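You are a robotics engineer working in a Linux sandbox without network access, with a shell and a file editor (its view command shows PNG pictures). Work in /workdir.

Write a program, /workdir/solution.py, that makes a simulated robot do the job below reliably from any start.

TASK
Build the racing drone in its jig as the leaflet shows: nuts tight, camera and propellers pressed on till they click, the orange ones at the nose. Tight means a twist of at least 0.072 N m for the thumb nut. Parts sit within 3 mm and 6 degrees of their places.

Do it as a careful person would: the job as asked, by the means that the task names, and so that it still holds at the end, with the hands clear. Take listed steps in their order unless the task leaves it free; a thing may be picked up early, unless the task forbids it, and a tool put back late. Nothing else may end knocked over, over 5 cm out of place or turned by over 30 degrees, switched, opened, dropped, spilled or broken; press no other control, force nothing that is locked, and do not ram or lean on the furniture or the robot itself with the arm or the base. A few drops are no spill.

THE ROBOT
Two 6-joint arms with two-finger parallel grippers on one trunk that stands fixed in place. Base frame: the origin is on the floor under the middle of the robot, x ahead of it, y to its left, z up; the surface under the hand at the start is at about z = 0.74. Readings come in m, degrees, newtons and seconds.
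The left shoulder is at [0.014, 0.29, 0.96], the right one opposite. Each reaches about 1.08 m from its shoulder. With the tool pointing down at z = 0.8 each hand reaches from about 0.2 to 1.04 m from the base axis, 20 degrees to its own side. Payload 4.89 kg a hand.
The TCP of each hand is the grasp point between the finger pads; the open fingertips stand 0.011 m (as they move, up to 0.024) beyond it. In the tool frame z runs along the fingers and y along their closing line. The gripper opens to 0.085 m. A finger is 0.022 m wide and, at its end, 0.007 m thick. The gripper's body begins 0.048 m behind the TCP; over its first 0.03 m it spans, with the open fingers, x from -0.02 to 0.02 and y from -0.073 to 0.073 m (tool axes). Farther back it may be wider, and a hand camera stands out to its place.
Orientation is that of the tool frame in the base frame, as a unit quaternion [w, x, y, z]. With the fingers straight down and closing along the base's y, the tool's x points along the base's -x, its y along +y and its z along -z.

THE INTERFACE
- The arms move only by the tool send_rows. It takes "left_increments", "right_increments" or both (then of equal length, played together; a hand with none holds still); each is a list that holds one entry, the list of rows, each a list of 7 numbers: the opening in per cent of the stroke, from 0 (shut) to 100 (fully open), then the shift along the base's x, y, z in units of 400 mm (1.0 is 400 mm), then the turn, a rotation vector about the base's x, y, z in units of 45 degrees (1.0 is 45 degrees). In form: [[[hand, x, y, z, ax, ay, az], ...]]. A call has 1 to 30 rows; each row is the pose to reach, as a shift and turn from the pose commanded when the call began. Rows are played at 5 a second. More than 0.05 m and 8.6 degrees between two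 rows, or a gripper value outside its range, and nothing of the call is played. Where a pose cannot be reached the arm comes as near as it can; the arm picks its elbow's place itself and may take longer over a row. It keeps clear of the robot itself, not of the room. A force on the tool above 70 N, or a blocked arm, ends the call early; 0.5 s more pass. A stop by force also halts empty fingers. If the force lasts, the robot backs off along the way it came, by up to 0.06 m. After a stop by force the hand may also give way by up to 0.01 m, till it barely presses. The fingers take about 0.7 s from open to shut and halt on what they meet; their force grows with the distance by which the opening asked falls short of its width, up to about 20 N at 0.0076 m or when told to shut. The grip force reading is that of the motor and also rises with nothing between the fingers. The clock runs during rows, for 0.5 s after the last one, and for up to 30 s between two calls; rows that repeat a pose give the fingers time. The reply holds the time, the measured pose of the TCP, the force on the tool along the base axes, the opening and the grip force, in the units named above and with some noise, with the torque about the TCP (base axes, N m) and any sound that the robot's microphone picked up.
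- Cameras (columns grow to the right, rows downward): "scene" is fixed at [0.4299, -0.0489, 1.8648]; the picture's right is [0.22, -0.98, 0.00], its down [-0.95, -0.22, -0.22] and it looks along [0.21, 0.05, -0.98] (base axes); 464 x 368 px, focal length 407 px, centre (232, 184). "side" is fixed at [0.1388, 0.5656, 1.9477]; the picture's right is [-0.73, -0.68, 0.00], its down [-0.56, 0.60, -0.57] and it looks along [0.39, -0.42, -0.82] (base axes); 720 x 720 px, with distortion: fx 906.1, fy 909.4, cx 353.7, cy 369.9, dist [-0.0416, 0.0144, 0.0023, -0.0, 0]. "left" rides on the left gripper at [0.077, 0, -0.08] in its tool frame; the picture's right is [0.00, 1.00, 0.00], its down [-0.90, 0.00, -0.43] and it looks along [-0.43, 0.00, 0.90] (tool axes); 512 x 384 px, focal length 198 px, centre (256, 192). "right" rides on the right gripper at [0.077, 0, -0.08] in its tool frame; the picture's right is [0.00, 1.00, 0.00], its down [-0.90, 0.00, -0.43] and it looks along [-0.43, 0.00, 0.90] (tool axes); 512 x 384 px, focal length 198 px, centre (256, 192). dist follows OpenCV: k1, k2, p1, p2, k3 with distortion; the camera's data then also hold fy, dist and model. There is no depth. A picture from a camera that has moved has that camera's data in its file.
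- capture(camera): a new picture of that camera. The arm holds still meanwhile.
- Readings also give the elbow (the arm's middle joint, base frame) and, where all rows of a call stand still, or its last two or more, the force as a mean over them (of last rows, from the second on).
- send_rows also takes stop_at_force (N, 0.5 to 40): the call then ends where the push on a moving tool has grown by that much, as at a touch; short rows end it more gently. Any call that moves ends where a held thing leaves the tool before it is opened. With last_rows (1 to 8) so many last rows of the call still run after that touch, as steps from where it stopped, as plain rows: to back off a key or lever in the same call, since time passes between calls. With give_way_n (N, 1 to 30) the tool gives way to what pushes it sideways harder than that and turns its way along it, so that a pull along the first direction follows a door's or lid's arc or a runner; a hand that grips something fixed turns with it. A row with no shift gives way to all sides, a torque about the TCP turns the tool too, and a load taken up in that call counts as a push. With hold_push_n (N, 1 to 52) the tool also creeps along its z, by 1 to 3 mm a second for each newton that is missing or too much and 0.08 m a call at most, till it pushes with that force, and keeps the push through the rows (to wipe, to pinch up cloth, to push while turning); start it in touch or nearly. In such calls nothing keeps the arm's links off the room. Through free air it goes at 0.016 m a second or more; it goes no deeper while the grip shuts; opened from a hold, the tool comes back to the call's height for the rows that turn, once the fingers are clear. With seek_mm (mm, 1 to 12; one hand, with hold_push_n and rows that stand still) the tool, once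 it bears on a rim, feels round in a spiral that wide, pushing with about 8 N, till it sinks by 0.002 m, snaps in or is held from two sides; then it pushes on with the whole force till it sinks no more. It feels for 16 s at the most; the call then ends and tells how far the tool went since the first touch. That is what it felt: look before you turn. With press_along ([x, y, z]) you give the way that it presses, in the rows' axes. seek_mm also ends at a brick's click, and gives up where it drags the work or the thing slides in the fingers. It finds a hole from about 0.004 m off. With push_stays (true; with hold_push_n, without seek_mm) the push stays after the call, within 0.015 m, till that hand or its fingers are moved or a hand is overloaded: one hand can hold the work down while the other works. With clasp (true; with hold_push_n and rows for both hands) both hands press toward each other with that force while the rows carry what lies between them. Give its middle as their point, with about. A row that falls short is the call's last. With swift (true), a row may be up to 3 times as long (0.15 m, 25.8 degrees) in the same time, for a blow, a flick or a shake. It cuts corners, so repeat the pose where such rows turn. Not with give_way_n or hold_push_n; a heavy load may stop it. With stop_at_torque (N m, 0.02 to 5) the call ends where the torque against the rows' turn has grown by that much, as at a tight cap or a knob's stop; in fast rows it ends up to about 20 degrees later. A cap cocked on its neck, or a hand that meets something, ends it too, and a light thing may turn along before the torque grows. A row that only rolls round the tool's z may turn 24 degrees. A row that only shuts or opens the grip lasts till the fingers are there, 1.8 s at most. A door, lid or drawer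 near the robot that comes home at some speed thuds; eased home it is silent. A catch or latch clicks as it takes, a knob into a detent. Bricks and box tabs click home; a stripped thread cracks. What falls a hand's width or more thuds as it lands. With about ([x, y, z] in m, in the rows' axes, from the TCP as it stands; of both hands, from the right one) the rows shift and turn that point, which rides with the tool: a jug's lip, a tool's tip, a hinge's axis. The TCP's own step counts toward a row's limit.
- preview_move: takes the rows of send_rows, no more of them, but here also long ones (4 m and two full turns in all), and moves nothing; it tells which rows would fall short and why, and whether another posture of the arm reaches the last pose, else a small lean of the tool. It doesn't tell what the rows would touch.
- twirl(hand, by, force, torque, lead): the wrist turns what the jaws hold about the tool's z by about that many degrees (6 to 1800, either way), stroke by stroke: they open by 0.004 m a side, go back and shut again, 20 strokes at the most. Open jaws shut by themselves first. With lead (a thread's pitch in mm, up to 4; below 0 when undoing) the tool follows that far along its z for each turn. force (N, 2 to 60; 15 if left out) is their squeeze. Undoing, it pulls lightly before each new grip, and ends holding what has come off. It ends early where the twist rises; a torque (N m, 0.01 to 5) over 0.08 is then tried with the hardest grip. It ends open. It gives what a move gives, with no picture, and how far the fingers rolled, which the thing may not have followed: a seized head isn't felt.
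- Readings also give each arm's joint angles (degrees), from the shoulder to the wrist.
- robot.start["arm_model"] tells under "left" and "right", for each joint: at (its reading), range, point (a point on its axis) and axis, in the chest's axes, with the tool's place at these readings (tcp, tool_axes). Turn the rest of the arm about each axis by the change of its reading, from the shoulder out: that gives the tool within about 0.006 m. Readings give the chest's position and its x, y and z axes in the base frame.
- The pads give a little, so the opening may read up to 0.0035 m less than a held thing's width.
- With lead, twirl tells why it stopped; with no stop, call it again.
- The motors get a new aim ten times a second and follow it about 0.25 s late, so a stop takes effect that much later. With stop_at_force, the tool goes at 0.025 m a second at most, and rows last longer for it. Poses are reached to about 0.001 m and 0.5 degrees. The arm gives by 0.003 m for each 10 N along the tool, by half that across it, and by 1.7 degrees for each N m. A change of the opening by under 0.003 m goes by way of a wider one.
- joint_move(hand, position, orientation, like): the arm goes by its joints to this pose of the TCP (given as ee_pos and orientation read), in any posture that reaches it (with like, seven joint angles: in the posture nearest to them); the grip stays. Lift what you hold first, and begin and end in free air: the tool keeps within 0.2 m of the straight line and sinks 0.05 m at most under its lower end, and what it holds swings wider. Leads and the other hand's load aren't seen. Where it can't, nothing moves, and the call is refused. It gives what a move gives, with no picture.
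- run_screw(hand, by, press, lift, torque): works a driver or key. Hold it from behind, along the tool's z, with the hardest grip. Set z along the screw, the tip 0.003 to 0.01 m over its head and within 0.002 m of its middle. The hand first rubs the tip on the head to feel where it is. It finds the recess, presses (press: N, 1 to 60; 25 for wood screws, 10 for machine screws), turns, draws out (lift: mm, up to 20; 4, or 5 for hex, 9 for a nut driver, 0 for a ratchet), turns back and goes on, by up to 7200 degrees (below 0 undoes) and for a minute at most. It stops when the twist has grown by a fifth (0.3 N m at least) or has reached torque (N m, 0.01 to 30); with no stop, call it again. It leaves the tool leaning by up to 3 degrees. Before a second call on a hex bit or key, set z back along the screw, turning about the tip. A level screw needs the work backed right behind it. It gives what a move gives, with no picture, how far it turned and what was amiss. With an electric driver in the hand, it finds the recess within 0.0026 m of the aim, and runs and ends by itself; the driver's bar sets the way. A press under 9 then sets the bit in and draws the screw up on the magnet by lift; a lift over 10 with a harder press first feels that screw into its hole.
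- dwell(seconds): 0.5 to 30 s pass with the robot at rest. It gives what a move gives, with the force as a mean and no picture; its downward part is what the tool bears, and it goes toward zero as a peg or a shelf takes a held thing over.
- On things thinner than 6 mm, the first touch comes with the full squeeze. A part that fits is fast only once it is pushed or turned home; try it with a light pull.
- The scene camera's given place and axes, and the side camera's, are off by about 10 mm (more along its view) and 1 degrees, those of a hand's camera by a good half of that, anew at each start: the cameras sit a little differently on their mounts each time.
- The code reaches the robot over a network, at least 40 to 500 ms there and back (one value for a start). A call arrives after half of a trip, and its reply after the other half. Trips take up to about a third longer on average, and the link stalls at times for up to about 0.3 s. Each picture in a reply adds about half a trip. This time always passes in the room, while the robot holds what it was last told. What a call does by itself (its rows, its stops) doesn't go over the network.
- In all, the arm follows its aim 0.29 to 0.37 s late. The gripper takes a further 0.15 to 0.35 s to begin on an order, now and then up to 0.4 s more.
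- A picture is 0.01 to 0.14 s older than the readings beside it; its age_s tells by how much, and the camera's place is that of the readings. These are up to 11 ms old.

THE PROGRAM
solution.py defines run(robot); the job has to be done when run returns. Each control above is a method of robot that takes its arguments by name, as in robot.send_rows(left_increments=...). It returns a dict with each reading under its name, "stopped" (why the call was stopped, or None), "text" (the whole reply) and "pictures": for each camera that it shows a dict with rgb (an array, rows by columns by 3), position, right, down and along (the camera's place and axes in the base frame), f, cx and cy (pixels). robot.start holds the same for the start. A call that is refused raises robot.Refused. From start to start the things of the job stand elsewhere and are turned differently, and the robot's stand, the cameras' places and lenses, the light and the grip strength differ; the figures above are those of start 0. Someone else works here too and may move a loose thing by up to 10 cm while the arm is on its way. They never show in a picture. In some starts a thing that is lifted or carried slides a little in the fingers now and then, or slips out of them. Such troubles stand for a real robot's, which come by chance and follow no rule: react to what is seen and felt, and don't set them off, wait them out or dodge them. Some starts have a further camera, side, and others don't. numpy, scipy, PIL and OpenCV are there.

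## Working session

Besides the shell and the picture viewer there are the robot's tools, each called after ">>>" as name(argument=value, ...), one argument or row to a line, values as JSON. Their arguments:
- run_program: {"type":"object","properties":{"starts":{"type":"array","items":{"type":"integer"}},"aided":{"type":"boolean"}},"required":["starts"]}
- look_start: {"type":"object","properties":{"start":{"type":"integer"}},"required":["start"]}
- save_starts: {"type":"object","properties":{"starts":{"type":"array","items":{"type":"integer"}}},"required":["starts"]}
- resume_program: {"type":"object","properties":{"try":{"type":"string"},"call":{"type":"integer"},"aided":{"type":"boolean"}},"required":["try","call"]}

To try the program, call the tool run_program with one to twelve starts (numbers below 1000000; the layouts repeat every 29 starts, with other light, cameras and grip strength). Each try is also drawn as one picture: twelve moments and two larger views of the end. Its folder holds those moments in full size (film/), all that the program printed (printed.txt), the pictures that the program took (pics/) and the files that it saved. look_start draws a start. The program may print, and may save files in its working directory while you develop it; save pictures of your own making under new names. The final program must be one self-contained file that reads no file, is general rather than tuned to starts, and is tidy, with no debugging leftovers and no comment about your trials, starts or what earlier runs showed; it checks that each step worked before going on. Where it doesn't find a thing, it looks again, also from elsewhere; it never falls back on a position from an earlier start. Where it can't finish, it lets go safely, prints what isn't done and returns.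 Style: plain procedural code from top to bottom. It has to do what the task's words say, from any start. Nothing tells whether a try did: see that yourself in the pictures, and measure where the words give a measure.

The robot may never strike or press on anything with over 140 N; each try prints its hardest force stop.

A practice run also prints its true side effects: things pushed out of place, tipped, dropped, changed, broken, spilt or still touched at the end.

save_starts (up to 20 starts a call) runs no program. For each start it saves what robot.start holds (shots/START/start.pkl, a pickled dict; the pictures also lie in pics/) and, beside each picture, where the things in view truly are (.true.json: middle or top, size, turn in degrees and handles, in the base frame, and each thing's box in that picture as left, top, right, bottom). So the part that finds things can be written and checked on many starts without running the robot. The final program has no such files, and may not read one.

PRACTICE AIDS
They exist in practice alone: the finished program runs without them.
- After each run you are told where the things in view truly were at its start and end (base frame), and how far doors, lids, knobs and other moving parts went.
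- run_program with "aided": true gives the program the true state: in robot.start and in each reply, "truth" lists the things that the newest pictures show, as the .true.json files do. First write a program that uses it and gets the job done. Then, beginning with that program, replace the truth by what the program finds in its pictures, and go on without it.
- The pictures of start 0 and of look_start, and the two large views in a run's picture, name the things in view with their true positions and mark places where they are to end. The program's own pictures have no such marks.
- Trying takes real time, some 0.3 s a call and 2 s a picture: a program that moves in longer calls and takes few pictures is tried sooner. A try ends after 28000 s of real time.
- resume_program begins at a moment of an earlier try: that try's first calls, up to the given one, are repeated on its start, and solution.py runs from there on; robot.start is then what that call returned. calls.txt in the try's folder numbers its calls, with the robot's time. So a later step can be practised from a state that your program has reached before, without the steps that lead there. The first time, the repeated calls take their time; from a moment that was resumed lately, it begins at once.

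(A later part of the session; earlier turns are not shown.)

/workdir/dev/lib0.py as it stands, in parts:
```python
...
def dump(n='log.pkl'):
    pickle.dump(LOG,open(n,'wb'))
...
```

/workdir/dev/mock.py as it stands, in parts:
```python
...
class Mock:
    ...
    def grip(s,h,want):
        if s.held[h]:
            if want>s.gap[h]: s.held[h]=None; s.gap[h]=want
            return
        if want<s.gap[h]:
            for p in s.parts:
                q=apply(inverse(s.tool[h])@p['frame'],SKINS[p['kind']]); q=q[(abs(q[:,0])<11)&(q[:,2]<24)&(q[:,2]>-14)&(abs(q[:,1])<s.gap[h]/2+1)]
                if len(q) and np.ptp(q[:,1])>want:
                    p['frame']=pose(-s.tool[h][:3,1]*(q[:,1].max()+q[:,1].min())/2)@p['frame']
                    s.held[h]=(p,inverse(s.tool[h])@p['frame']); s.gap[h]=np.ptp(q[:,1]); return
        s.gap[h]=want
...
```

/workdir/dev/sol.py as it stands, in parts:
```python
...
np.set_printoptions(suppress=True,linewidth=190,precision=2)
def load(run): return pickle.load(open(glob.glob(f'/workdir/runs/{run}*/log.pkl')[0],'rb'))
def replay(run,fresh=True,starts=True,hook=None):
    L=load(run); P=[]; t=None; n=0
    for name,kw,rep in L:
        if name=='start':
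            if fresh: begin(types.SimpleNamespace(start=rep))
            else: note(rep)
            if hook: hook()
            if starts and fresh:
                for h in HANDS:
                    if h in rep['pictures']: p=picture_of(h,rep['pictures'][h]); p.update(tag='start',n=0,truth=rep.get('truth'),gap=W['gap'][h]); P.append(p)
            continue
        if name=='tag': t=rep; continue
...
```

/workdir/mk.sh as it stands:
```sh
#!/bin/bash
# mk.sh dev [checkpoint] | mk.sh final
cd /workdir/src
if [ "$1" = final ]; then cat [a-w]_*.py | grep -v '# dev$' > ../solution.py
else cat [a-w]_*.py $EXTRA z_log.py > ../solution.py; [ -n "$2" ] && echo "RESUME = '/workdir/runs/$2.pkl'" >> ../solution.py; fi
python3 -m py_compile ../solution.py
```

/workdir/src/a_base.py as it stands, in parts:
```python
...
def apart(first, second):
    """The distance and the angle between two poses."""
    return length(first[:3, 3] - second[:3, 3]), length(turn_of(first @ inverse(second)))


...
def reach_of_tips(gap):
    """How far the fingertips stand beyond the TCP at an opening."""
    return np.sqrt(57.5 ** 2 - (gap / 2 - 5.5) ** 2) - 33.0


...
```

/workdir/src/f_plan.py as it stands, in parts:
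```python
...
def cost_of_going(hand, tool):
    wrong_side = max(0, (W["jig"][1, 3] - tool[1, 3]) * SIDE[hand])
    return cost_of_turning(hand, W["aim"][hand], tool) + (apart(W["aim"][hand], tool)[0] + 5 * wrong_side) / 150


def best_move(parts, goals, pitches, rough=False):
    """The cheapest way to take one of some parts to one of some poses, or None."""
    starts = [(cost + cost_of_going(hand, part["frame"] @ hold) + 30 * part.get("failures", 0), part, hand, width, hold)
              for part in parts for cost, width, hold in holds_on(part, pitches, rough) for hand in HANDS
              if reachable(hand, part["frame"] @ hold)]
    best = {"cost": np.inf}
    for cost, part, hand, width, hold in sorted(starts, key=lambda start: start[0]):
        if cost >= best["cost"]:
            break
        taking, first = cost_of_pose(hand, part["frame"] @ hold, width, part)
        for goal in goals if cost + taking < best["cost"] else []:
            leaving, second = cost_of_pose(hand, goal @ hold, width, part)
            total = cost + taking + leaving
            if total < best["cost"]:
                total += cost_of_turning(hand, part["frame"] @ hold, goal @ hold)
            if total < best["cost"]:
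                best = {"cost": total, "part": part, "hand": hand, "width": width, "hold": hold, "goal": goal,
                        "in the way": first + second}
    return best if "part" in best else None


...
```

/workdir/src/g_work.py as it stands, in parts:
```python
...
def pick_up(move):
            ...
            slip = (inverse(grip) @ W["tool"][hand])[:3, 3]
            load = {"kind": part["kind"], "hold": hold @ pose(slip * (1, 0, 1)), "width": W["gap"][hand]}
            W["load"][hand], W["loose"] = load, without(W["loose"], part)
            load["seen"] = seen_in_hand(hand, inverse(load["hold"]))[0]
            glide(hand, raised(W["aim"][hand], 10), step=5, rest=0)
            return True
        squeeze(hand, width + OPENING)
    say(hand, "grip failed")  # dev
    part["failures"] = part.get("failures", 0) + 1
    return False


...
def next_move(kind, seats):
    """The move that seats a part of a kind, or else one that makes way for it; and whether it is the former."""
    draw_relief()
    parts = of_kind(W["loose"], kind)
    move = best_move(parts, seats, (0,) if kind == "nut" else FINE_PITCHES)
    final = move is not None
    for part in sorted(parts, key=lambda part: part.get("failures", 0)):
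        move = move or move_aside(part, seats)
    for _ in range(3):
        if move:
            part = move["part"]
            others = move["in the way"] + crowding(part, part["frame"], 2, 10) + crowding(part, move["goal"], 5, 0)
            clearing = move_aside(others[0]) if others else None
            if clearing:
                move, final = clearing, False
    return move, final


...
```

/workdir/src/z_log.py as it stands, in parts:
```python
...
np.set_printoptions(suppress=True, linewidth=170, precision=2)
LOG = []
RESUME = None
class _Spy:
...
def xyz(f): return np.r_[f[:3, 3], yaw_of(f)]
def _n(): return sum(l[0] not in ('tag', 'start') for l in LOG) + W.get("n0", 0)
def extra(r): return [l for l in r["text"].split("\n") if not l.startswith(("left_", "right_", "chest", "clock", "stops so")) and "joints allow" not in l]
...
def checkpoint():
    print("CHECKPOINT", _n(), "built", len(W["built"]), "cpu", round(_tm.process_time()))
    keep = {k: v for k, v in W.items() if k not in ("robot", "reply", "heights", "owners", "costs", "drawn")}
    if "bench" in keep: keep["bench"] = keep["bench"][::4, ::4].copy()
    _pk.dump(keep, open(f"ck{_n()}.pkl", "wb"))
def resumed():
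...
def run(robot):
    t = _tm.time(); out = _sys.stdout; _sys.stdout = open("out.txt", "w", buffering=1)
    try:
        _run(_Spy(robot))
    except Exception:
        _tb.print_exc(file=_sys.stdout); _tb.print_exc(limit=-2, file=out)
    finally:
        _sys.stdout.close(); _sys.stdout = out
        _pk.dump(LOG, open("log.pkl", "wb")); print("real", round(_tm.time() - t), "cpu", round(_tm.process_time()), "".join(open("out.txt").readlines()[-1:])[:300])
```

```bash
cd /workdir; python3 - <<'E'
def sub(f,a,b,n=1):
    s=open(f).read(); assert s.count(a)>=1,(f,a); open(f,'w').write(s.replace(a,b))
sub('dev/mock.py',"(q[:,2]<24)","(q[:,2]<reach_of_tips(s.gap[h]-9))")
sub('src/f_plan.py','''    starts = [(cost + cost_of_going(hand, part["frame"] @ hold) + 30 * part.get("failures", 0), part, hand, width, hold)
''','''    starts = [(cost + cost_of_going(hand, part["frame"] @ hold) + cost_of_failures(part, hold), part, hand, width, hold)
''')
sub('src/f_plan.py','def best_move(','''def cost_of_failures(part, hold):
    """A part that could not be gripped is tried last, and in another way."""
    return sum(10 + 25 * (apart(hold, failed)[1] < 50) for failed in part.get("failures", []))


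def best_move(''')
sub('src/g_work.py','''part["failures"] = part.get("failures", 0) + 1''','''part.setdefault("failures", []).append(hold)''')
sub('src/g_work.py','''key=lambda part: part.get("failures", 0))''','''key=lambda part: len(part.get("failures", [])))''')
E
./mk.sh dev; time python3 dev/mock.py 0; sed -n '/built 15/,/built 17/p' tmp/m/out.txt | cut -c1-200; python3 dev/mock.py 3;  grep "MOVE\|NOT\|fail" tmp/m/out.txt | cut -c1-200
```

```text
real 50 cpu 48 built 20 loose ones []

0 sim time 973 343
CHECKPOINT 389 built 15 cpu 38
MOVE nut right aside 17 [ 975.63 -371.43  739.3     0.  ] tool [-75.   -11.59  -3.11] -> [ 620. -114.  740.    0.] [-75.   -11.59  -3.11]
  examine nut [0.96 0.96 0.96 0.96] [ 975.33 -371.28  739.3     0.  ] 0.96 moved [-0.29  0.15  0.  ] raw 0.0
  examine nut [ 0.97  0.18  0.5   0.85  0.67  0.19 -0.13] [ 975.47 -371.19  739.3     0.  ] 0.97 moved [0.14 0.09 0.  ] raw -0.3
  #396 t=762.2 r=0 shut: err [0. 0. 0.] F [0 0 0] T [0, 0, 0] gap 14.7 
  load [ 0.18 -0.   -0.27] [ 0.   -0.39 -0.  ] 1.0 gap 0.0
  #401 t=770.8 r=0 put down -0.7: err [0. 0. 0.] F [0 0 0] T [0, 0, 0] gap 14.7 force
MOVE nut right final 9 [ 620. -114.  740.    0.] tool [-45.  -0.  -0.] -> [800.94 -64.03 803.7    0.05] [-44.95  -0.    -0.  ]
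  examine nut [0.96 0.96 0.96 0.96] [ 619.7  -114.19  739.3     0.  ] 0.97 moved [-0.3  -0.19 -0.7 ] raw 0.7
  examine nut [0.97 0.28 0.54 0.87 0.73 0.35 0.03] [ 619.79 -114.06  739.3     0.  ] 0.96 moved [0.1  0.12 0.  ] raw -0.1
  #410 t=784.0 r=0 shut: err [0. 0. 0.] F [0 0 0] T [0, 0, 0] gap 14.9 
  load [ 0.31  0.01 -0.42] [-0.   -0.13  0.  ] 1.0 gap 0.0
  #415 t=790.2 r=0 settled: err [0. 0. 0.] F [0 0 0] T [0, 0, 0] gap 14.9 
  #416 t=793.0 r=0 touch -0.0 side [0. 0.]: err [0. 0. 0.] F [0 0 0] T [0, 0, 0] gap 14.9 force
  #420 t=802.1 r=0 stroke [800.94 -64.03 831.47]: err [0. 0. 0.] F [0 0 0] T [0, 0, 0] gap 14.8 
  #421 t=808.9 r=0 stroke [800.94 -64.03 831.47]: err [0. 0. 0.] F [0 0 0] T [0, 0, 0] gap 14.9 
  #422 t=815.7 r=0 stroke [800.94 -64.03 831.47]: err [0. 0. 0.] F [0 0 0] T [0, 0, 0] gap 14.9 
  #423 t=822.5 r=0 stroke [800.94 -64.03 831.47]: err [0. 0. 0.] F [0 0 0] T [0, 0, 0] gap 14.7 
  #424 t=829.3 r=0 stroke [800.94 -64.03 831.47]: err [0. 0. 0.] F [0 0 0] T [0, 0, 0] gap 14.7 
  #425 t=836.1 r=0 stroke [800.94 -64.03 831.47]: err [0. 0. 0.] F [0 0 0] T [0, 0, 0] gap 14.9 
  #426 t=842.3 r=0 stroke [800.94 -64.03 831.47]: err [0. 0. 0.] F [0 0 0] T [0, 0, 0] gap 14.9 the torque grew
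  #427 t=855.3 r=0 twirl 0.8: err [0. 0. 0.] F [0 0 0] T [0, 0, 0] gap 22.0 the twist at the wrist rose to the torque asked for
  seated [-0.18  0.34  0.    0.14] 1.0 0.94
CHECKPOINT 430 built 16 cpu 42
  motor [4.19 0.75] 0.11
MOVE teal propeller right final 15 [ 787.74 -232.27  740.     92.9 ] tool [-87.1    7.99   0.4 ] -> [855.22  58.41 789.8   45.05] [-134.95    5.66   -5.65]
  examine teal propeller [ 0.99 -0.51  0.99 -0.51] [ 787.98 -231.77  740.     92.87] 0.98 moved [0.24 0.49 0.  ] raw 0.0
  examine teal propeller [1.   0.59 0.79 0.99 0.75 0.5  0.35] [ 787.87 -231.84  740.     92.87] 1.0 moved [-0.1  -0.06  0.  ] raw 0.1
  #439 t=870.7 r=0 shut: err [0. 0. 0.] F [0 0 0] T [0, 0, 0] gap 14.6 
  load [ 0.03 -0.   -0.04] [-0.02  0.11 -0.01] 1.0 gap 0.0
  #444 t=877.5 r=0 settled: err [ 0. -0.  0.] F [0 0 0] T [0, 0, 0] gap 14.6 
  #445 t=880.7 r=0 touch -0.0 side [ 0. -0.]: err [0. 0. 0.] F [0 0 0] T [0, 0, 0] gap 14.6 force
  seated [0.15 0.04 0.   0.01] 0.92 0.95
CHECKPOINT 449 built 17 cpu 44
real 55 cpu 54 built 10 loose ones []

3 sim time 790 320
MOVE arm left final 7 [752.03 330.96 740.   -66.64] tool [-66.64  -0.    -0.  ] -> [666.72  19.96 764.7  -44.91] [-44.91  -0.    -0.  ]
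MOVE arm left final 8 [587.31 224.75 740.   156.86] tool [-23.14  -0.    -0.  ] -> [666.72  19.96 764.7   45.09] [-134.91   -0.      0.  ]
MOVE arm left final 4 [ 882.67  505.3   740.   -146.93] tool [-146.93   -0.      0.  ] -> [ 666.72   19.96  764.7  -134.91] [-134.91   -0.      0.  ]
MOVE arm left final 15 [960.94 485.51 740.   -93.98] tool [-93.98  -0.     0.  ] -> [666.72  19.96 764.7  135.09] [135.09   0.     0.  ]
MOVE speed controller left final 22 [507.86 122.15 740.    74.52] tool [74.52  0.   -0.  ] -> [666.72  19.96 770.3    0.09] [ 0.09  0.   -0.  ]
MOVE flight controller left final 11 [591.49 386.22 740.    -0.43] tool [-0.43 -0.   -0.  ] -> [666.72  19.96 779.5    0.09] [ 0.09  0.   -0.  ]
MOVE camera left final 12 [822.6  351.1  740.   -96.83] tool [-96.83  -0.     0.  ] -> [615.92  19.88 764.8    0.09] [ 0.09  0.   -0.  ]
MOVE standoff right final 10 [ 672.88 -431.49  739.8     0.  ] tool [ 0.  0. -0.] -> [700.67  54.01 770.2    0.09] [ 0.09  0.   -0.  ]
MOVE standoff right final 11 [ 599.03 -244.34  739.8    -5.  ] tool [-5. -0. -0.] -> [632.67  53.91 770.2    0.09] [ 0.09  0.   -0.  ]
MOVE standoff right final 11 [ 649.36 -350.16  750.44   -5.  ] tool [-5. -0. -0.] -> [632.77 -14.09 770.2    0.09] [ 0.09  0.   -0.  ]
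MOVE standoff right aside 47 [650.62 -89.04 745.82 -84.15] tool [95.85 34.82  3.57] -> [524. -10. 740. -90.] [ 90. -55.   0.]
MOVE standoff right final 8 [524. -10. 740. -90.] tool [90.  0. -0.] -> [700.77 -13.99 770.2  -89.91] [90.09  0.    0.  ]
  #254 t=410.4 r=0 NOT ON: err [0. 0. 0.] F [0 0 0] T [0, 0, 0] gap 11.7 
MOVE standoff right final 8 [ 584. -126.  740.  -90.] tool [90.  0. -0.] -> [700.77 -13.99 770.2  -89.91] [90.09  0.    0.  ]
  #275 t=446.6 r=0 NOT ON: err [ 0. -0.  0.] F [0 0 0] T [0, 0, 0] gap 11.7 
MOVE standoff right final 8 [ 584. -126.  740.  -90.] tool [90.  0. -0.] -> [700.77 -13.99 770.2  -89.91] [90.09  0.    0.  ]
  #296 t=482.8 r=0 NOT ON: err [0. 0. 0.] F [0 0 0] T [0, 0, 0] gap 11.7 
MOVE standoff right final 8 [ 584. -126.  740.  -90.] tool [90.  0. -0.] -> [700.77 -13.99 770.2  -89.91] [90.09  0.    0.  ]
  #317 t=519.0 r=0 NOT ON: err [0. 0. 0.] F [0 0 0] T [0, 0, 0] gap 11.7 
MOVE standoff right final 8 [ 584. -126.  740.  -90.] tool [90.  0. -0.] -> [700.77 -13.99 770.2  -89.91] [90.09  0.    0.  ]
  #338 t=555.2 r=0 NOT ON: err [ 0. -0.  0.] F [0 0 0] T [0, 0, 0] gap 11.7 
MOVE standoff right final 8 [ 584. -126.  740.  -90.] tool [90.  0. -0.] -> [700.77 -13.99 770.2  -89.91] [90.09  0.    0.  ]
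  #359 t=591.4 r=0 NOT ON: err [0. 0. 0.] F [0 0 0] T [0, 0, 0] gap 11.7 
MOVE standoff right final 8 [ 584. -126.  740.  -90.] tool [90.  0. -0.] -> [700.77 -13.99 770.2  -89.91] [90.09  0.    0.  ]
  #380 t=627.6 r=0 NOT ON: err [0. 0. 0.] F [0 0 0] T [0, 0, 0] gap 11.7 
MOVE standoff right final 8 [ 584. -126.  740.  -90.] tool [90.  0. -0.] -> [700.77 -13.99 770.2  -89.91] [90.09  0.    0.  ]
  #401 t=663.8 r=0 NOT ON: err [ 0. -0.  0.] F [0 0 0] T [0, 0, 0] gap 11.7 
MOVE standoff right final 8 [ 584. -126.  740.  -90.] tool [90.  0. -0.] -> [700.77 -13.99 770.2  -89.91] [90.09  0.    0.  ]
  #422 t=700.0 r=0 NOT ON: err [0. 0. 0.] F [0 0 0] T [0, 0, 0] gap 11.7 
MOVE standoff right final 8 [ 584. -126.  740.  -90.] tool [90.  0. -0.] -> [700.77 -13.99 770.2  -89.91] [90.09  0.    0.  ]
  #443 t=736.2 r=0 NOT ON: err [0. 0. 0.] F [0 0 0] T [0, 0, 0] gap 11.7 
MOVE standoff right final 8 [ 584. -126.  740.  -90.] tool [90.  0. -0.] -> [700.77 -13.99 770.2  -89.91] [90.09  0.    0.  ]
  #464 t=772.4 r=0 NOT ON: err [0. 0. 0.] F [0 0 0] T [0, 0, 0] gap 11.7 
real	0m51.170s
user	0m47.223s
sys	0m1.373s
```

```bash
cd /workdir; python3 - <<'E'
def sub(f,a,b,n=1):
    s=open(f).read(); assert s.count(a)>=1,(f,a); open(f,'w').write(s.replace(a,b))
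sub('src/z_log.py','LOG = []\n','''class _Log:
    n = 0
    def clear(s): s.n = 0
    def append(s, e):
        name, kw, r = e; s.n += name not in ("tag", "start")
        if isinstance(r, dict) and r.get("pictures"):
            r = dict(r, pictures={k: dict(p, rgb=cv2.imencode(".png", p["rgb"])[1].tobytes()) for k, p in r["pictures"].items()})
        with open("log.pk2", "wb" if name == "start" else "ab") as f: _pk.dump((name, kw, r), f)
LOG = _Log()
''')
sub('src/z_log.py',"sum(l[0] not in ('tag', 'start') for l in LOG)","LOG.n")
sub('src/z_log.py','''_pk.dump(LOG, open("log.pkl", "wb")); print("real",''','''import resource; print("MB", resource.getrusage(0).ru_maxrss // 1024, "real",''')
sub('src/z_log.py','''    if "bench" in keep: keep["bench"] = keep["bench"][::4, ::4].copy()
''','''    if "bench" in keep: keep["bench"] = keep["bench"][::4, ::4].copy()
''')
open('dev/sol.py','a').write('''
def load(run):
    d=f'/workdir/runs/{run}' if not run.startswith('/') else run
    if os.path.exists(d+'/log.pkl'): return pickle.load(open(d+'/log.pkl','rb'))
    L=[]; f=open(d+'/log.pk2','rb')
    while True:
        try: e=pickle.load(f)
        except EOFError: return L
        if isinstance(e[2],dict):
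            for p in e[2].get('pictures',{}).values(): p['rgb']=cv2.imdecode(np.frombuffer(p['rgb'],np.uint8),1)
        L.append(e)
''')
E
./mk.sh dev; python3 dev/mock.py 14; df -h /workdir /tmp | cat; du -sh runs
```

```text
MB 193 real 32 cpu 34 built 20 loose ones []

14 sim time 898 311
Filesystem      Size  Used Avail Use% Mounted on
/dev/vda        252G  2.7G   79G   4% /
/dev/vda        252G  2.7G   79G   4% /
766M	runs
```

```bash
cd /workdir; ls; ls runs | tail -5; wc -l src/*.py solution.py
```

```text
__pycache__
dev
mk.sh
pics
runs
shots
solution.py
src
start0
tmp
010_start4
010_start9
011_start0
011_start4
012_start0
   232 src/a_base.py
   146 src/b_shapes.py
   204 src/c_sight.py
    98 src/d_jig.py
   148 src/e_stock.py
   210 src/f_plan.py
   345 src/g_work.py
    20 src/x1.py
    26 src/x2.py
    32 src/x3.py
    16 src/x4.py
     9 src/x5.py
   130 src/x6.py
    29 src/x_common.py
    53 src/z_log.py
  1436 solution.py
  3134 total
```

```bash
cd /workdir; cat src/a_base.py src/g_work.py
```

```text
"""Builds the racing drone in its jig. Lengths are in mm and angles in degrees; poses are 4 x 4 matrices."""
from functools import lru_cache
from itertools import product

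import cv2
import numpy as np
from scipy.ndimage import map_coordinates
from scipy.spatial.transform import Rotation

HANDS = ("left", "right")
SIDE = {"left": 1, "right": -1}
CORNERS = ((1, 1), (-1, 1), (-1, -1), (1, -1))
W = {}  # all that is known of the robot and the bench


# ---------------------------------------------------------------- poses

def pose(place=(0, 0, 0), turn=(0, 0, 0)):
    """The pose at a place, turned by a rotation vector."""
    result = np.eye(4)
    result[:3, :3] = cv2.Rodrigues(np.radians(turn, dtype=float))[0]
    result[:3, 3] = place
    return result


def flat(x, y, z, yaw=0.0):
    return pose((x, y, z), (0, 0, yaw))


def inverse(frame):
    return np.linalg.inv(frame)


def apply(frame, points):
    return np.asarray(points, float) @ frame[:3, :3].T + frame[:3, 3]


def turn_of(frame):
    return Rotation.from_matrix(frame[:3, :3]).as_rotvec(degrees=True)


def yaw_of(frame):
    return np.degrees(np.arctan2(frame[1, 0] - frame[0, 1], frame[0, 0] + frame[1, 1]))


def raised(frame, height):
    return pose((0, 0, height)) @ frame


def turned(frame, pivot, turn):
    """A pose turned about a point, by a rotation vector in the base's axes."""
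    return pose(pivot, turn) @ pose(-np.asarray(pivot)) @ frame


def length(vector):
    return np.sqrt(np.square(vector).sum(-1))


def cross(first, second):
    return np.array([first[k - 2] * second[k - 1] - first[k - 1] * second[k - 2] for k in range(3)])


def unit(vector):
    return vector / (length(vector)[..., None] + 1e-12)


def wrapped(angle):
    return (angle + 180) % 360 - 180


def apart(first, second):
    """The distance and the angle between two poses."""
    return length(first[:3, 3] - second[:3, 3]), length(turn_of(first @ inverse(second)))


DOWN = pose(turn=(0, 180, 0))
LENS = pose((77, 0, -80), (0, -25.45, 0)) @ flat(0, 0, 0, 90)
PINCH = pose((0, 0, 21))  # where the fingertips hold a part


def hand_pose(place, yaw=0.0, lean=(0, 0)):
    """The tool pointing down with its camera behind it as seen along yaw, then leant about the base's x and y."""
    return pose(place, (lean[0], lean[1], 0)) @ flat(0, 0, 0, yaw) @ DOWN


def yaw_and_lean(tool):
    axis = cross((0, 0, -1), tool[:3, 2])
    lean = unit(axis) * np.degrees(np.arctan2(length(axis), -tool[2, 2]))
    return yaw_of(pose(turn=-lean) @ tool @ DOWN), lean[:2]


def reach_of_tips(gap):
    """How far the fingertips stand beyond the TCP at an opening."""
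    return np.sqrt(57.5 ** 2 - (gap / 2 - 5.5) ** 2) - 33.0


# ---------------------------------------------------------------- the arms

UPPER_ARM, FOREARM, WRIST_OFFSET, WRIST_LINK, HAND_LENGTH = 425.0, 392.0, 134.0, 100.0, 242.0


def posture(hand, tool):
    """How the arm stands with its tool at a pose: spare reach, two joint angles and balls that enclose its links."""
    mirror = np.array([1, -SIDE[hand], 1])
    root = W["root"][hand] * mirror
    tip, ahead, fingers = tool[:3, 3] * mirror, -tool[:3, 0] * mirror, tool[:3, 2] * mirror
    wrist = tip - HAND_LENGTH * fingers
    out = wrist - root
    pan = np.arctan2(out[1], out[0]) - np.arcsin(min(1.0, WRIST_OFFSET / length(out[:2])))
    along, inward = np.array([np.cos(pan), np.sin(pan), 0]), np.array([-np.sin(pan), np.cos(pan), 0])
    link = unit(cross(fingers, inward))
    knuckle = wrist - WRIST_LINK * link
    run, rise = (knuckle - root) @ along, knuckle[2] - root[2]
    span = np.hypot(run, rise)
    bend = np.arccos(np.clip((span ** 2 - UPPER_ARM ** 2 - FOREARM ** 2) / (2 * UPPER_ARM * FOREARM), -1, 1))
    lift = np.arctan2(run, rise) - np.arctan2(FOREARM * np.sin(bend), UPPER_ARM + FOREARM * np.cos(bend))
    elbow = root + UPPER_ARM * (np.sin(lift) * along + np.array([0, 0, np.cos(lift)]))
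    roll = np.arctan2(cross(link, ahead) @ fingers, link @ ahead)
    balls = np.array([elbow - 5 * inward, knuckle - 147 * inward, knuckle - 10 * link, wrist - 20 * fingers,
                      wrist + 80 * fingers]) * mirror
    return {"spare": UPPER_ARM + FOREARM - span, "pan": np.degrees(pan), "roll": np.degrees(roll),
            "balls": balls, "radii": np.array([58, 45, 45, 45, 45])}


def reachable(hand, tool):
    """Whether the arm gets its tool to a pose, and keeps off the walls there."""
    stance = posture(hand, tool)
    sideways = stance["balls"][:, 1] * SIDE[hand] + stance["radii"]
    return stance["spare"] > 8 and abs(stance["roll"]) < 168 and sideways.max() < W["wall"][hand] - 15


def unwound_yaw(hand, tool):
    """The tool's yaw, counted so that the last joint gets from one such yaw to any other within its range."""
    stance = posture(hand, tool)
    near = (stance["roll"] - stance["pan"]) * SIDE[hand]
    return near + wrapped(yaw_and_lean(tool)[0] - near)


def note(reply):
    """Takes in the readings of a reply."""
    W["reply"] = reply
    W["heard"] += str(reply.get("heard", ""))
    for hand in HANDS:
        w, x, y, z = reply[hand + "_orientation"]
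        turn = Rotation.from_quat([x, y, z, w]).as_rotvec(degrees=True)
        W["tool"][hand] = pose(1000 * np.array(reply[hand + "_ee_pos"]), turn)
        W["gap"][hand] = 1000 * reply[hand + "_finger_gap"]
        W["force"][hand] = np.array(reply[hand + "_wrist_force"])
    return reply


def play(hand, path, gap=None, **options):
    """Moves the tool through the poses of a path, a row each, until something stops it."""
    if gap is not None:
        W["grip"][hand] = float(np.clip(gap / 0.85, 0, 100))
    for first in range(0, len(path), 22):
        part, start = path[first:first + 22], W["aim"][hand]
        rows = [[W["grip"][hand], *((goal[:3, 3] - start[:3, 3]) / 400).tolist(),
                 *(turn_of(goal @ inverse(start)) / 45).tolist()] for goal in part]
        reply = note(W["robot"].send_rows(**{hand + "_increments": [rows]}, **options))
        W["aim"][hand] = part[-1]
        distance, angle = apart(part[-1], W["tool"][hand])
        settled = first + 22 >= len(path)
        if reply["stopped"] or "hold_push_n" in options or (settled and (distance > 8 or angle > 3)):
            W["aim"][hand] = W["tool"][hand]
            break
    return reply


def line(hand, start, goal, step=40.0):
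    """The poses on the straight way from one pose to another."""
    yaws = unwound_yaw(hand, start), unwound_yaw(hand, goal)
    leans = yaw_and_lean(start)[1], yaw_and_lean(goal)[1]
    turning = np.hypot(yaws[1] - yaws[0], length(leans[1] - leans[0]))
    count = int(np.ceil(max(apart(start, goal)[0] / step, turning / 7.5, 1)))
    return [hand_pose(start[:3, 3] * (1 - t) + goal[:3, 3] * t, yaws[0] * (1 - t) + yaws[1] * t,
                      leans[0] * (1 - t) + leans[1] * t) for t in np.arange(1, count + 1) / count]


def glide(hand, *goals, gap=None, step=40.0, rest=2, **options):
    """Moves straight from goal to goal and rests at the last one for some rows."""
    path = [W["aim"][hand]]
    for goal in goals:
        path += line(hand, path[-1], goal, step)
    return play(hand, path[1:] + [path[-1]] * rest, gap, **options)


def settle(hand, goal, tolerance):
    """Brings the tool closely to a pose. The arm ignores very small steps, so it backs off and comes again."""
    for attempt in range(5):
        distance, angle = apart(W["tool"][hand], goal)
        if distance < tolerance and angle < 0.45:
            break
        if attempt:
            miss = 0.7 * (W["tool"][hand][:3, 3] - goal[:3, 3])
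            W["aim"][hand] = pose(miss) @ turned(goal, goal[:3, 3], 0.7 * turn_of(W["tool"][hand] @ inverse(goal)))
        play(hand, [raised(goal @ flat(0, 0, 0, 1.3), 3), goal, goal, goal])
    return apart(W["tool"][hand], goal)[0] < 2


def lower(hand, stages, force=3.0):
    """Goes straight down until it touches, in stages: each a height and the step by which it is approached."""
    path, top = [W["aim"][hand]], W["tool"][hand][2, 3]
    for height, step in stages:
        if height < top:
            path += line(hand, path[-1], raised(path[-1], height - top), step)
            top = height
    return bool(play(hand, path[1:] + path[-1:], stop_at_force=force)["stopped"])


def squeeze(hand, gap):
    """Opens or shuts the fingers and waits for them."""
    return play(hand, [W["aim"][hand]] * 4, gap)


def park(hand):
    """Takes a hand up and back, out of the other one's way."""
    rest = hand_pose((420, 330 * SIDE[hand], W["table"] + 290))
    if apart(W["aim"][hand], rest)[0] > 20:
        glide(hand, raised(W["aim"][hand], max(0, W["table"] + 170 - W["aim"][hand][2, 3])), rest, gap=85, rest=0)


def begin(robot):
    W.clear()
    W.update(robot=robot, heard="", tool={}, gap={}, force={}, mount={hand: np.eye(4) for hand in HANDS},
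             offsets={hand: [] for hand in HANDS}, tint={hand: TABLE_RGB for hand in HANDS}, sighted=set(),
             wall={hand: np.inf for hand in HANDS}, table=740.0, loose=[], built=[], load={hand: None for hand in HANDS})
    start = note(robot.start)
    W["aim"] = dict(W["tool"])
    W["grip"] = {hand: min(100.0, W["gap"][hand] / 0.85) for hand in HANDS}
    W["root"] = {hand: 1000 * (np.array(start["arm_model"][hand]["point"][0]) + start["chest position"])
                 for hand in HANDS}


# ---------------------------------------------------------------- picking a part up

def examine(pictures, part):
    """Measures a part from close by. Tells whether it lies as it was thought to."""
    if not any(part is other for other in W["loose"]):
        return False
    shape, before, middle = SHAPES[part["kind"]], part["frame"], middle_of(part)
    if len(pictures) == 1:
        ways = [likeness(pictures[0], shape, turned(before, middle, (0, 0, yaw)), 10) for yaw in (0, 90, 180, 270)]
    else:
        sight = middle - lens_at(pictures[0])[:3, 3]
        ways = [likeness(pictures[1], shape, pose(sight * rise / sight[2]) @ before) for rise in (0, -9, -6, -3, 3, 6, 9)]
    part["frame"] = best_of((score + 0.1 * (number == 0), frame) for number, (score, frame) in enumerate(ways))[1]
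    measure(pictures, part)
    print("  examine", part["kind"], np.round([way[0] for way in ways], 2), xyz(part["frame"]), round(part["score"], 2), "moved", middle_of(part) - middle, "raw", round(part["raw"], 1))  # dev
    if part["score"] < 0.3:
        W["loose"] = without(W["loose"], part)
        take_stock(pictures[-1:])
    return part["score"] >= 0.3 and length(middle_of(part) - middle) < 15 and apart(before, part["frame"])[1] < 20


def beside(hand, tool, width):
    """A free pose to one side of another, for a second view of what lies under it."""
    sides = sorted((tool @ pose((0, shift, 0)) for shift in (80, -80)), key=lambda side: apart(side, W["aim"][hand])[0])
    return next((side for side in sides if reachable(hand, side)
                 and not struck_by(apply(raised(side, -4), hand_points(width)), 11, None)), tool)


def pick_up(move):
    """Looks at a part from two places, grips it and lifts it. Tells whether the hand holds it."""
    part, hand, width, hold = move["part"], move["hand"], move["width"], move["hold"]
    travel(hand, beside(hand, overhead(part["frame"] @ hold, hand_points(width)), width), width + OPENING)
    tag("A " + part["kind"])  # dev
    pictures = [look(hand)]
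    take_stock(pictures)
    if not examine(pictures, part):
        return False
    travel(hand, raised(part["frame"] @ hold, 26))
    tag("B " + part["kind"])  # dev
    pictures.append(look(hand))
    if not examine(pictures, part):
        return False
    draw_relief()
    grip = part["frame"] @ hold
    if cost_of_pose(hand, grip, width, part)[0] > 100:
        print("  no room")  # dev
        return False
    glide(hand, raised(grip, 16), rest=0)
    touched = glide(hand, grip, step=4, stop_at_force=4)["stopped"]
    if not touched and settle(hand, grip, 0.9):
        squeeze(hand, 0)
        say(hand, "shut")  # dev
        if abs(W["gap"][hand] - width) < 3:
            slip = (inverse(grip) @ W["tool"][hand])[:3, 3]
            load = {"kind": part["kind"], "hold": hold @ pose(slip * (1, 0, 1)), "width": W["gap"][hand]}
            W["load"][hand], W["loose"] = load, without(W["loose"], part)
            load["seen"] = seen_in_hand(hand, inverse(load["hold"]))[0]
            glide(hand, raised(W["aim"][hand], 10), step=5, rest=0)
            return True
        squeeze(hand, width + OPENING)
    say(hand, "grip failed")  # dev
    part.setdefault("failures", []).append(hold)
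    return False


def seen_in_hand(hand, near):
    """The load's pose in the tool's frame as a new picture shows it, and the share of its outline that was met."""
    tag("load " + W["load"][hand]["kind"])  # dev
    picture, shape = look(hand), SHAPES[W["load"][hand]["kind"]]
    tool = tool_at(picture)
    frame, _, met = fit([picture], shape, tool @ near, (2, 0.5, 2, 0.5, 4, 0.5), tool @ PINCH, spans=(7, 5, 3, 2, 2))
    return inverse(tool) @ frame, met


def has_slid(hand):
    """Whether the load no longer sits in the fingers as it was gripped."""
    load = W["load"][hand]
    seen, met = seen_in_hand(hand, load["seen"])
    change = inverse(PINCH) @ seen @ inverse(load["seen"]) @ PINCH
    print("  load", change[:3, 3], turn_of(change), round(met, 2), "gap", round(W["gap"][hand] - load["width"], 1))  # dev
    return length(change[:3, 3]) > 2 or length(turn_of(change)) > 5 or met < 0.2


def still_holds(hand):
    """Whether a hand has its load. One that has lost it is opened."""
    if abs(W["gap"][hand] - W["load"][hand]["width"]) > 3:
        say(hand, "LOST")  # dev
        W["load"][hand] = None
        squeeze(hand, 30)
    return W["load"][hand] is not None


# ---------------------------------------------------------------- putting a part down or on

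def let_go(hand, frame):
    """Opens the fingers and lifts them clear. Gives the part as it should now stand."""
    load, W["load"][hand] = W["load"][hand], None
    squeeze(hand, load["width"] + OPENING)
    glide(hand, raised(W["aim"][hand], 10), raised(W["aim"][hand], 40), step=15)
    return {"kind": load["kind"], "frame": frame, "score": SURE}


def put_down(hand, goal):
    """Stands the load on the table."""
    tool = goal @ W["load"][hand]["hold"]
    travel(hand, raised(tool, 18))
    if still_holds(hand):
        has_slid(hand)  # dev
        lower(hand, [(tool[2, 3] + 6, 3), (tool[2, 3] - 6, 1.5)], 2.5)
        say(hand, f"put down {W['tool'][hand][2, 3] - tool[2, 3]:.1f}")  # dev
        W["loose"].append(let_go(hand, goal))


def set_aside(hand):
    """Stands the load on the handiest free spot."""
    load = W["load"][hand]
    draw_relief()
    goals = sum(free_spots({"kind": load["kind"], "frame": W["tool"][hand] @ inverse(load["hold"])}), [])
    goals = [goal for goal in goals if cost_of_pose(hand, goal @ load["hold"], round(load["width"]), None)[0] < 20]
    put_down(hand, min(goals, key=lambda goal: cost_of_going(hand, goal @ load["hold"])))


SEATING = {  # heights over the seat: where a part engages and where it comes to rest; and how closely it is aimed
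    "arm": (48, 0, 0.7), "speed controller": (24, 0, 0.7), "flight controller": (15, 0, 0.7), "camera": (7.5, 0, 0.6),
    "standoff": (42, 0, 0.6), "top plate": (12, 0, 0.7), "nut": (8.5, 3.3, 0.4),
    "orange propeller": (9, 0, 0.4), "teal propeller": (9, 0, 0.4),
}
TIGHT = 0.12  # N m


def slip_on(hand, goal):
    """Lowers the load over its studs or into its socket, feeling for them where it bears on a rim.
    Tells whether it has gone down as far as it should."""
    (entry, rest, tolerance), level = SEATING[W["load"][hand]["kind"]], goal[2, 3]
    settle(hand, raised(goal, entry + 4), tolerance)
    say(hand, "settled")  # dev
    touched = lower(hand, [(level + entry - 3, 1), (level + rest + 3, 3), (level + rest - 4, 1)])
    height = W["tool"][hand][2, 3] - level - rest
    say(hand, f"touch {height:.1f} side {W['tool'][hand][:2, 3] - goal[:2, 3]}")  # dev
    for _ in range(3):
        if height < 1.6 or abs(W["gap"][hand] - W["load"][hand]["width"]) > 3:
            break
        play(hand, [W["aim"][hand]] * 3, hold_push_n=6, seek_mm=3, press_along=[0, 0, -1])
        before, height = height, W["tool"][hand][2, 3] - level - rest
        say(hand, f"seek {height:.1f} side {W['tool'][hand][:2, 3] - goal[:2, 3]}")  # dev
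        if height > before - 1.5:
            break
    return touched and -2.5 < height < (4 if clicks(W["load"][hand]["kind"]) else 1.8)


def clicks(kind):
    return kind == "camera" or kind.endswith("propeller")


def press_home(hand):
    """Presses the load down, harder each time, until it clicks. Tells whether it did."""
    for force in (10, 18, 26):
        if "snap" not in W["heard"] and "click" not in W["heard"]:
            lower(hand, [(W["tool"][hand][2, 3] - 5 - force / 3, 1)], force)
            say(hand, f"press {force}")  # dev
    return "snap" in W["heard"] or "click" in W["heard"]


def stroke(hand):
    """Opens the fingers, rolls them back, grips a nut lightly and rolls it clockwise until it resists.
    Tells whether it did."""
    start = W["aim"][hand]
    back = 160 - posture(hand, start)["pan"] * SIDE[hand] - unwound_yaw(hand, start)
    rows = [[gap / 0.85, 0, 0, 0, 0, 0, float(yaw) / 45]
            for gap, first, last in ((20, 0, back), (10.5, back, back - 320))
            for yaw in np.linspace(first, last, int(abs(last - first) / 23.9) + 2)]
    reply = note(W["robot"].send_rows(**{hand + "_increments": [rows]}, stop_at_torque=0.05))
    W["aim"][hand] = W["tool"][hand] if reply["stopped"] else turned(start, start[:3, 3], (0, 0, back - 320))
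    W["grip"][hand] = rows[-1][0]
    say(hand, f"stroke {W['tool'][hand][:3, 3]}")  # dev
    return bool(reply["stopped"])


def tighten(hand, goal):
    """Runs a nut down its stud with a light grip, then twists it tight. Tells whether it is tight."""
    squeeze(hand, 20)
    glide(hand, hand_pose((*W["tool"][hand][:2, 3], goal[2, 3] + 0.8), yaw_and_lean(W["aim"][hand])[0]), rest=1)
    for _ in range(8):
        if stroke(hand) or W["gap"][hand] < 12:
            break
    for _ in range(4):
        reply = note(W["robot"].twirl(hand=hand, by=720, force=15, torque=TIGHT, lead=0.5))
        W["aim"][hand] = W["tool"][hand]
        say(hand, f"twirl {W['tool'][hand][2, 3] - goal[2, 3]:.1f}")  # dev
        if reply["stopped"]:
            return "torque" in reply["stopped"]
    return False


def sits(hand, part):
    """Whether a new picture shows a part in its seat."""
    tag("seated " + part["kind"])  # dev
    picture, shape = look(hand), SHAPES[part["kind"]]
    frame, _, met = fit([picture], shape, part["frame"], (2, 2, 0, 0, 0, 3))
    print("  seated", xyz(inverse(part["frame"]) @ frame), round(met, 2), round(likeness(picture, shape, frame)[0], 2))  # dev
    return met > 0.25 and apart(frame, part["frame"])[0] < 4


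def put_on(hand, seat):
    """Puts the load in its seat and fastens it. Tells whether it is there; if not, it is a loose part again."""
    kind, goal = W["load"][hand]["kind"], seat @ W["load"][hand]["hold"]
    hover = raised(goal, SEATING[kind][0] + 9)
    travel(hand, hover)
    if not still_holds(hand):
        return False
    W["heard"] = ""
    if has_slid(hand) or not slip_on(hand, goal):
        say(hand, "NOT ON")  # dev
        if still_holds(hand):
            tag("not on"); look(hand)  # dev
            glide(hand, raised(W["aim"][hand], hover[2, 3] - W["aim"][hand][2, 3]), step=3, rest=0)
            set_aside(hand)
        return False
    tag("on"); look(hand)  # dev
    fast = tighten(hand, goal) if kind == "nut" else not clicks(kind) or press_home(hand)
    part = let_go(hand, seat)
    if sits(hand, part):
        W["built"].append(part)
        part["fast"] = fast
        return True
    print("  NOT SEATED")  # dev
    return False


# ---------------------------------------------------------------- the job

def steps():
    """The leaflet's steps: the kind of part, and the poses that it may have in its seat."""
    jig = W["jig"]
    return ([("arm", [jig @ flat(0, 0, 24.7, yaw)]) for yaw in (-45, 45, -135, 135)]
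            + [("speed controller", [jig @ flat(0, 0, 30.3)]), ("flight controller", [jig @ flat(0, 0, 39.5)]),
               ("camera", [jig @ flat(-50.8, 0, 24.8)])]
            + [("standoff", [jig @ flat(34 * x, 34 * y, 30.2, yaw) for yaw in ALL_ROUND]) for x, y in CORNERS]
            + [("top plate", [jig @ flat(0, 0, 60.5, yaw) for yaw in (0, 180)])]
            + [("nut", [jig @ flat(34 * x, 34 * y, 63.7, yaw) for yaw in ALL_ROUND]) for x, y in CORNERS]
            + [(("teal" if abs(yaw) < 90 else "orange") + " propeller",
                [jig @ flat(0, 0, 0, yaw) @ flat(125, 0, 49.8, turn) for turn in (0, 180)])
               for yaw in (45, -45, 135, -135)])


def on_shaft(seats):
    """A propeller's seats, moved to where a picture shows the motor: the arms have some play."""
    tag("motor")  # dev
    picture = view(seats[0][:3, 3], 150)
    if picture:
        frame, _, met = fit([picture], WINDINGS, seats[0], (3, 3, 0, 0, 0, 0), spans=(6, 4, 3, 2, 2))
        print("  motor", (frame - seats[0])[:2, 3], round(met, 2))  # dev
        if met > 0.5:
            return [frame @ inverse(seats[0]) @ seat for seat in seats]
    return seats


def hunt(kind, near):
    """Looks over the bench for a kind of part, first round a place."""
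    places = CELLS[::45, ::55][W["bare"][::45, ::55]]
    for place in [near[:2], *places[length(places - near[:2]).argsort()]]:
        tag("hunt " + kind)  # dev
        picture = view(np.append(place, W["table"]), 280)
        if picture:
            take_stock([picture])
        print("  hunt", kind, place, picture is not None)  # dev
        if of_kind(W["loose"], kind):
            return True
    return False


def next_move(kind, seats):
    """The move that seats a part of a kind, or else one that makes way for it; and whether it is the former."""
    draw_relief()
    parts = of_kind(W["loose"], kind)
    move = best_move(parts, seats, (0,) if kind == "nut" else FINE_PITCHES)
    final = move is not None
    for part in sorted(parts, key=lambda part: len(part.get("failures", []))):
        move = move or move_aside(part, seats)
    for _ in range(3):
        if move:
            part = move["part"]
            others = move["in the way"] + crowding(part, part["frame"], 2, 10) + crowding(part, move["goal"], 5, 0)
            clearing = move_aside(others[0]) if others else None
            if clearing:
                move, final = clearing, False
    return move, final


def install(kind, seats):
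    """Brings a part of a kind to its seat. Tells whether it is there."""
    near = W["jig"][:3, 3]
    if kind.endswith("propeller"):
        seats = on_shaft(seats)
    for _ in range(12):
        if not of_kind(W["loose"], kind) and not hunt(kind, near):
            return False
        move, final = next_move(kind, seats)
        if move is None:
            print("NO MOVE", [xyz(part["frame"]) for part in of_kind(W["loose"], kind)])  # dev
            return False
        hand, near = move["hand"], middle_of(move["part"])
        print("MOVE", move["part"]["kind"], hand, "final" if final else "aside", round(move["cost"]), xyz(move["part"]["frame"]), "tool", np.r_[yaw_and_lean(move["part"]["frame"] @ move["hold"])], "->", xyz(move["goal"]), np.r_[yaw_and_lean(move["goal"] @ move["hold"])])  # dev
        if not pick_up(move):
            continue
        if not final:
            put_down(hand, move["goal"])
        elif put_on(hand, move["goal"]):
            return True
        near = W["tool"][hand][:3, 3]
    return False


def prepare():
    """Finds the jig, sights in both cameras and takes stock of the bench."""
    if resumed():  # dev
        return True  # dev
    if not find_jig():
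        return False
    round_jig, over_bench = [], []
    for hand in HANDS:
        tag("cal")  # dev
        round_jig += sight_in(hand)
        tag("survey")  # dev
        over_bench += survey(hand)
        park(hand)
    take_stock(over_bench)
    map_bench(over_bench + round_jig)
    print("jig", xyz(W["jig"]), "stock", [(part["kind"], round(float(part["score"]), 2)) for part in W["loose"]])  # dev
    return len(W["sighted"]) == 2


def run(robot):
    begin(robot)
    if prepare():
        for kind, seats in steps()[len(W["built"]):]:
            checkpoint()  # dev
            if not install(kind, seats):
                print("Not done:", kind)
                break
    for hand in HANDS:
        park(hand)
    print("built", len(W["built"]), "loose ones", [part["kind"] for part in W["built"] if not part["fast"]])  # dev
```

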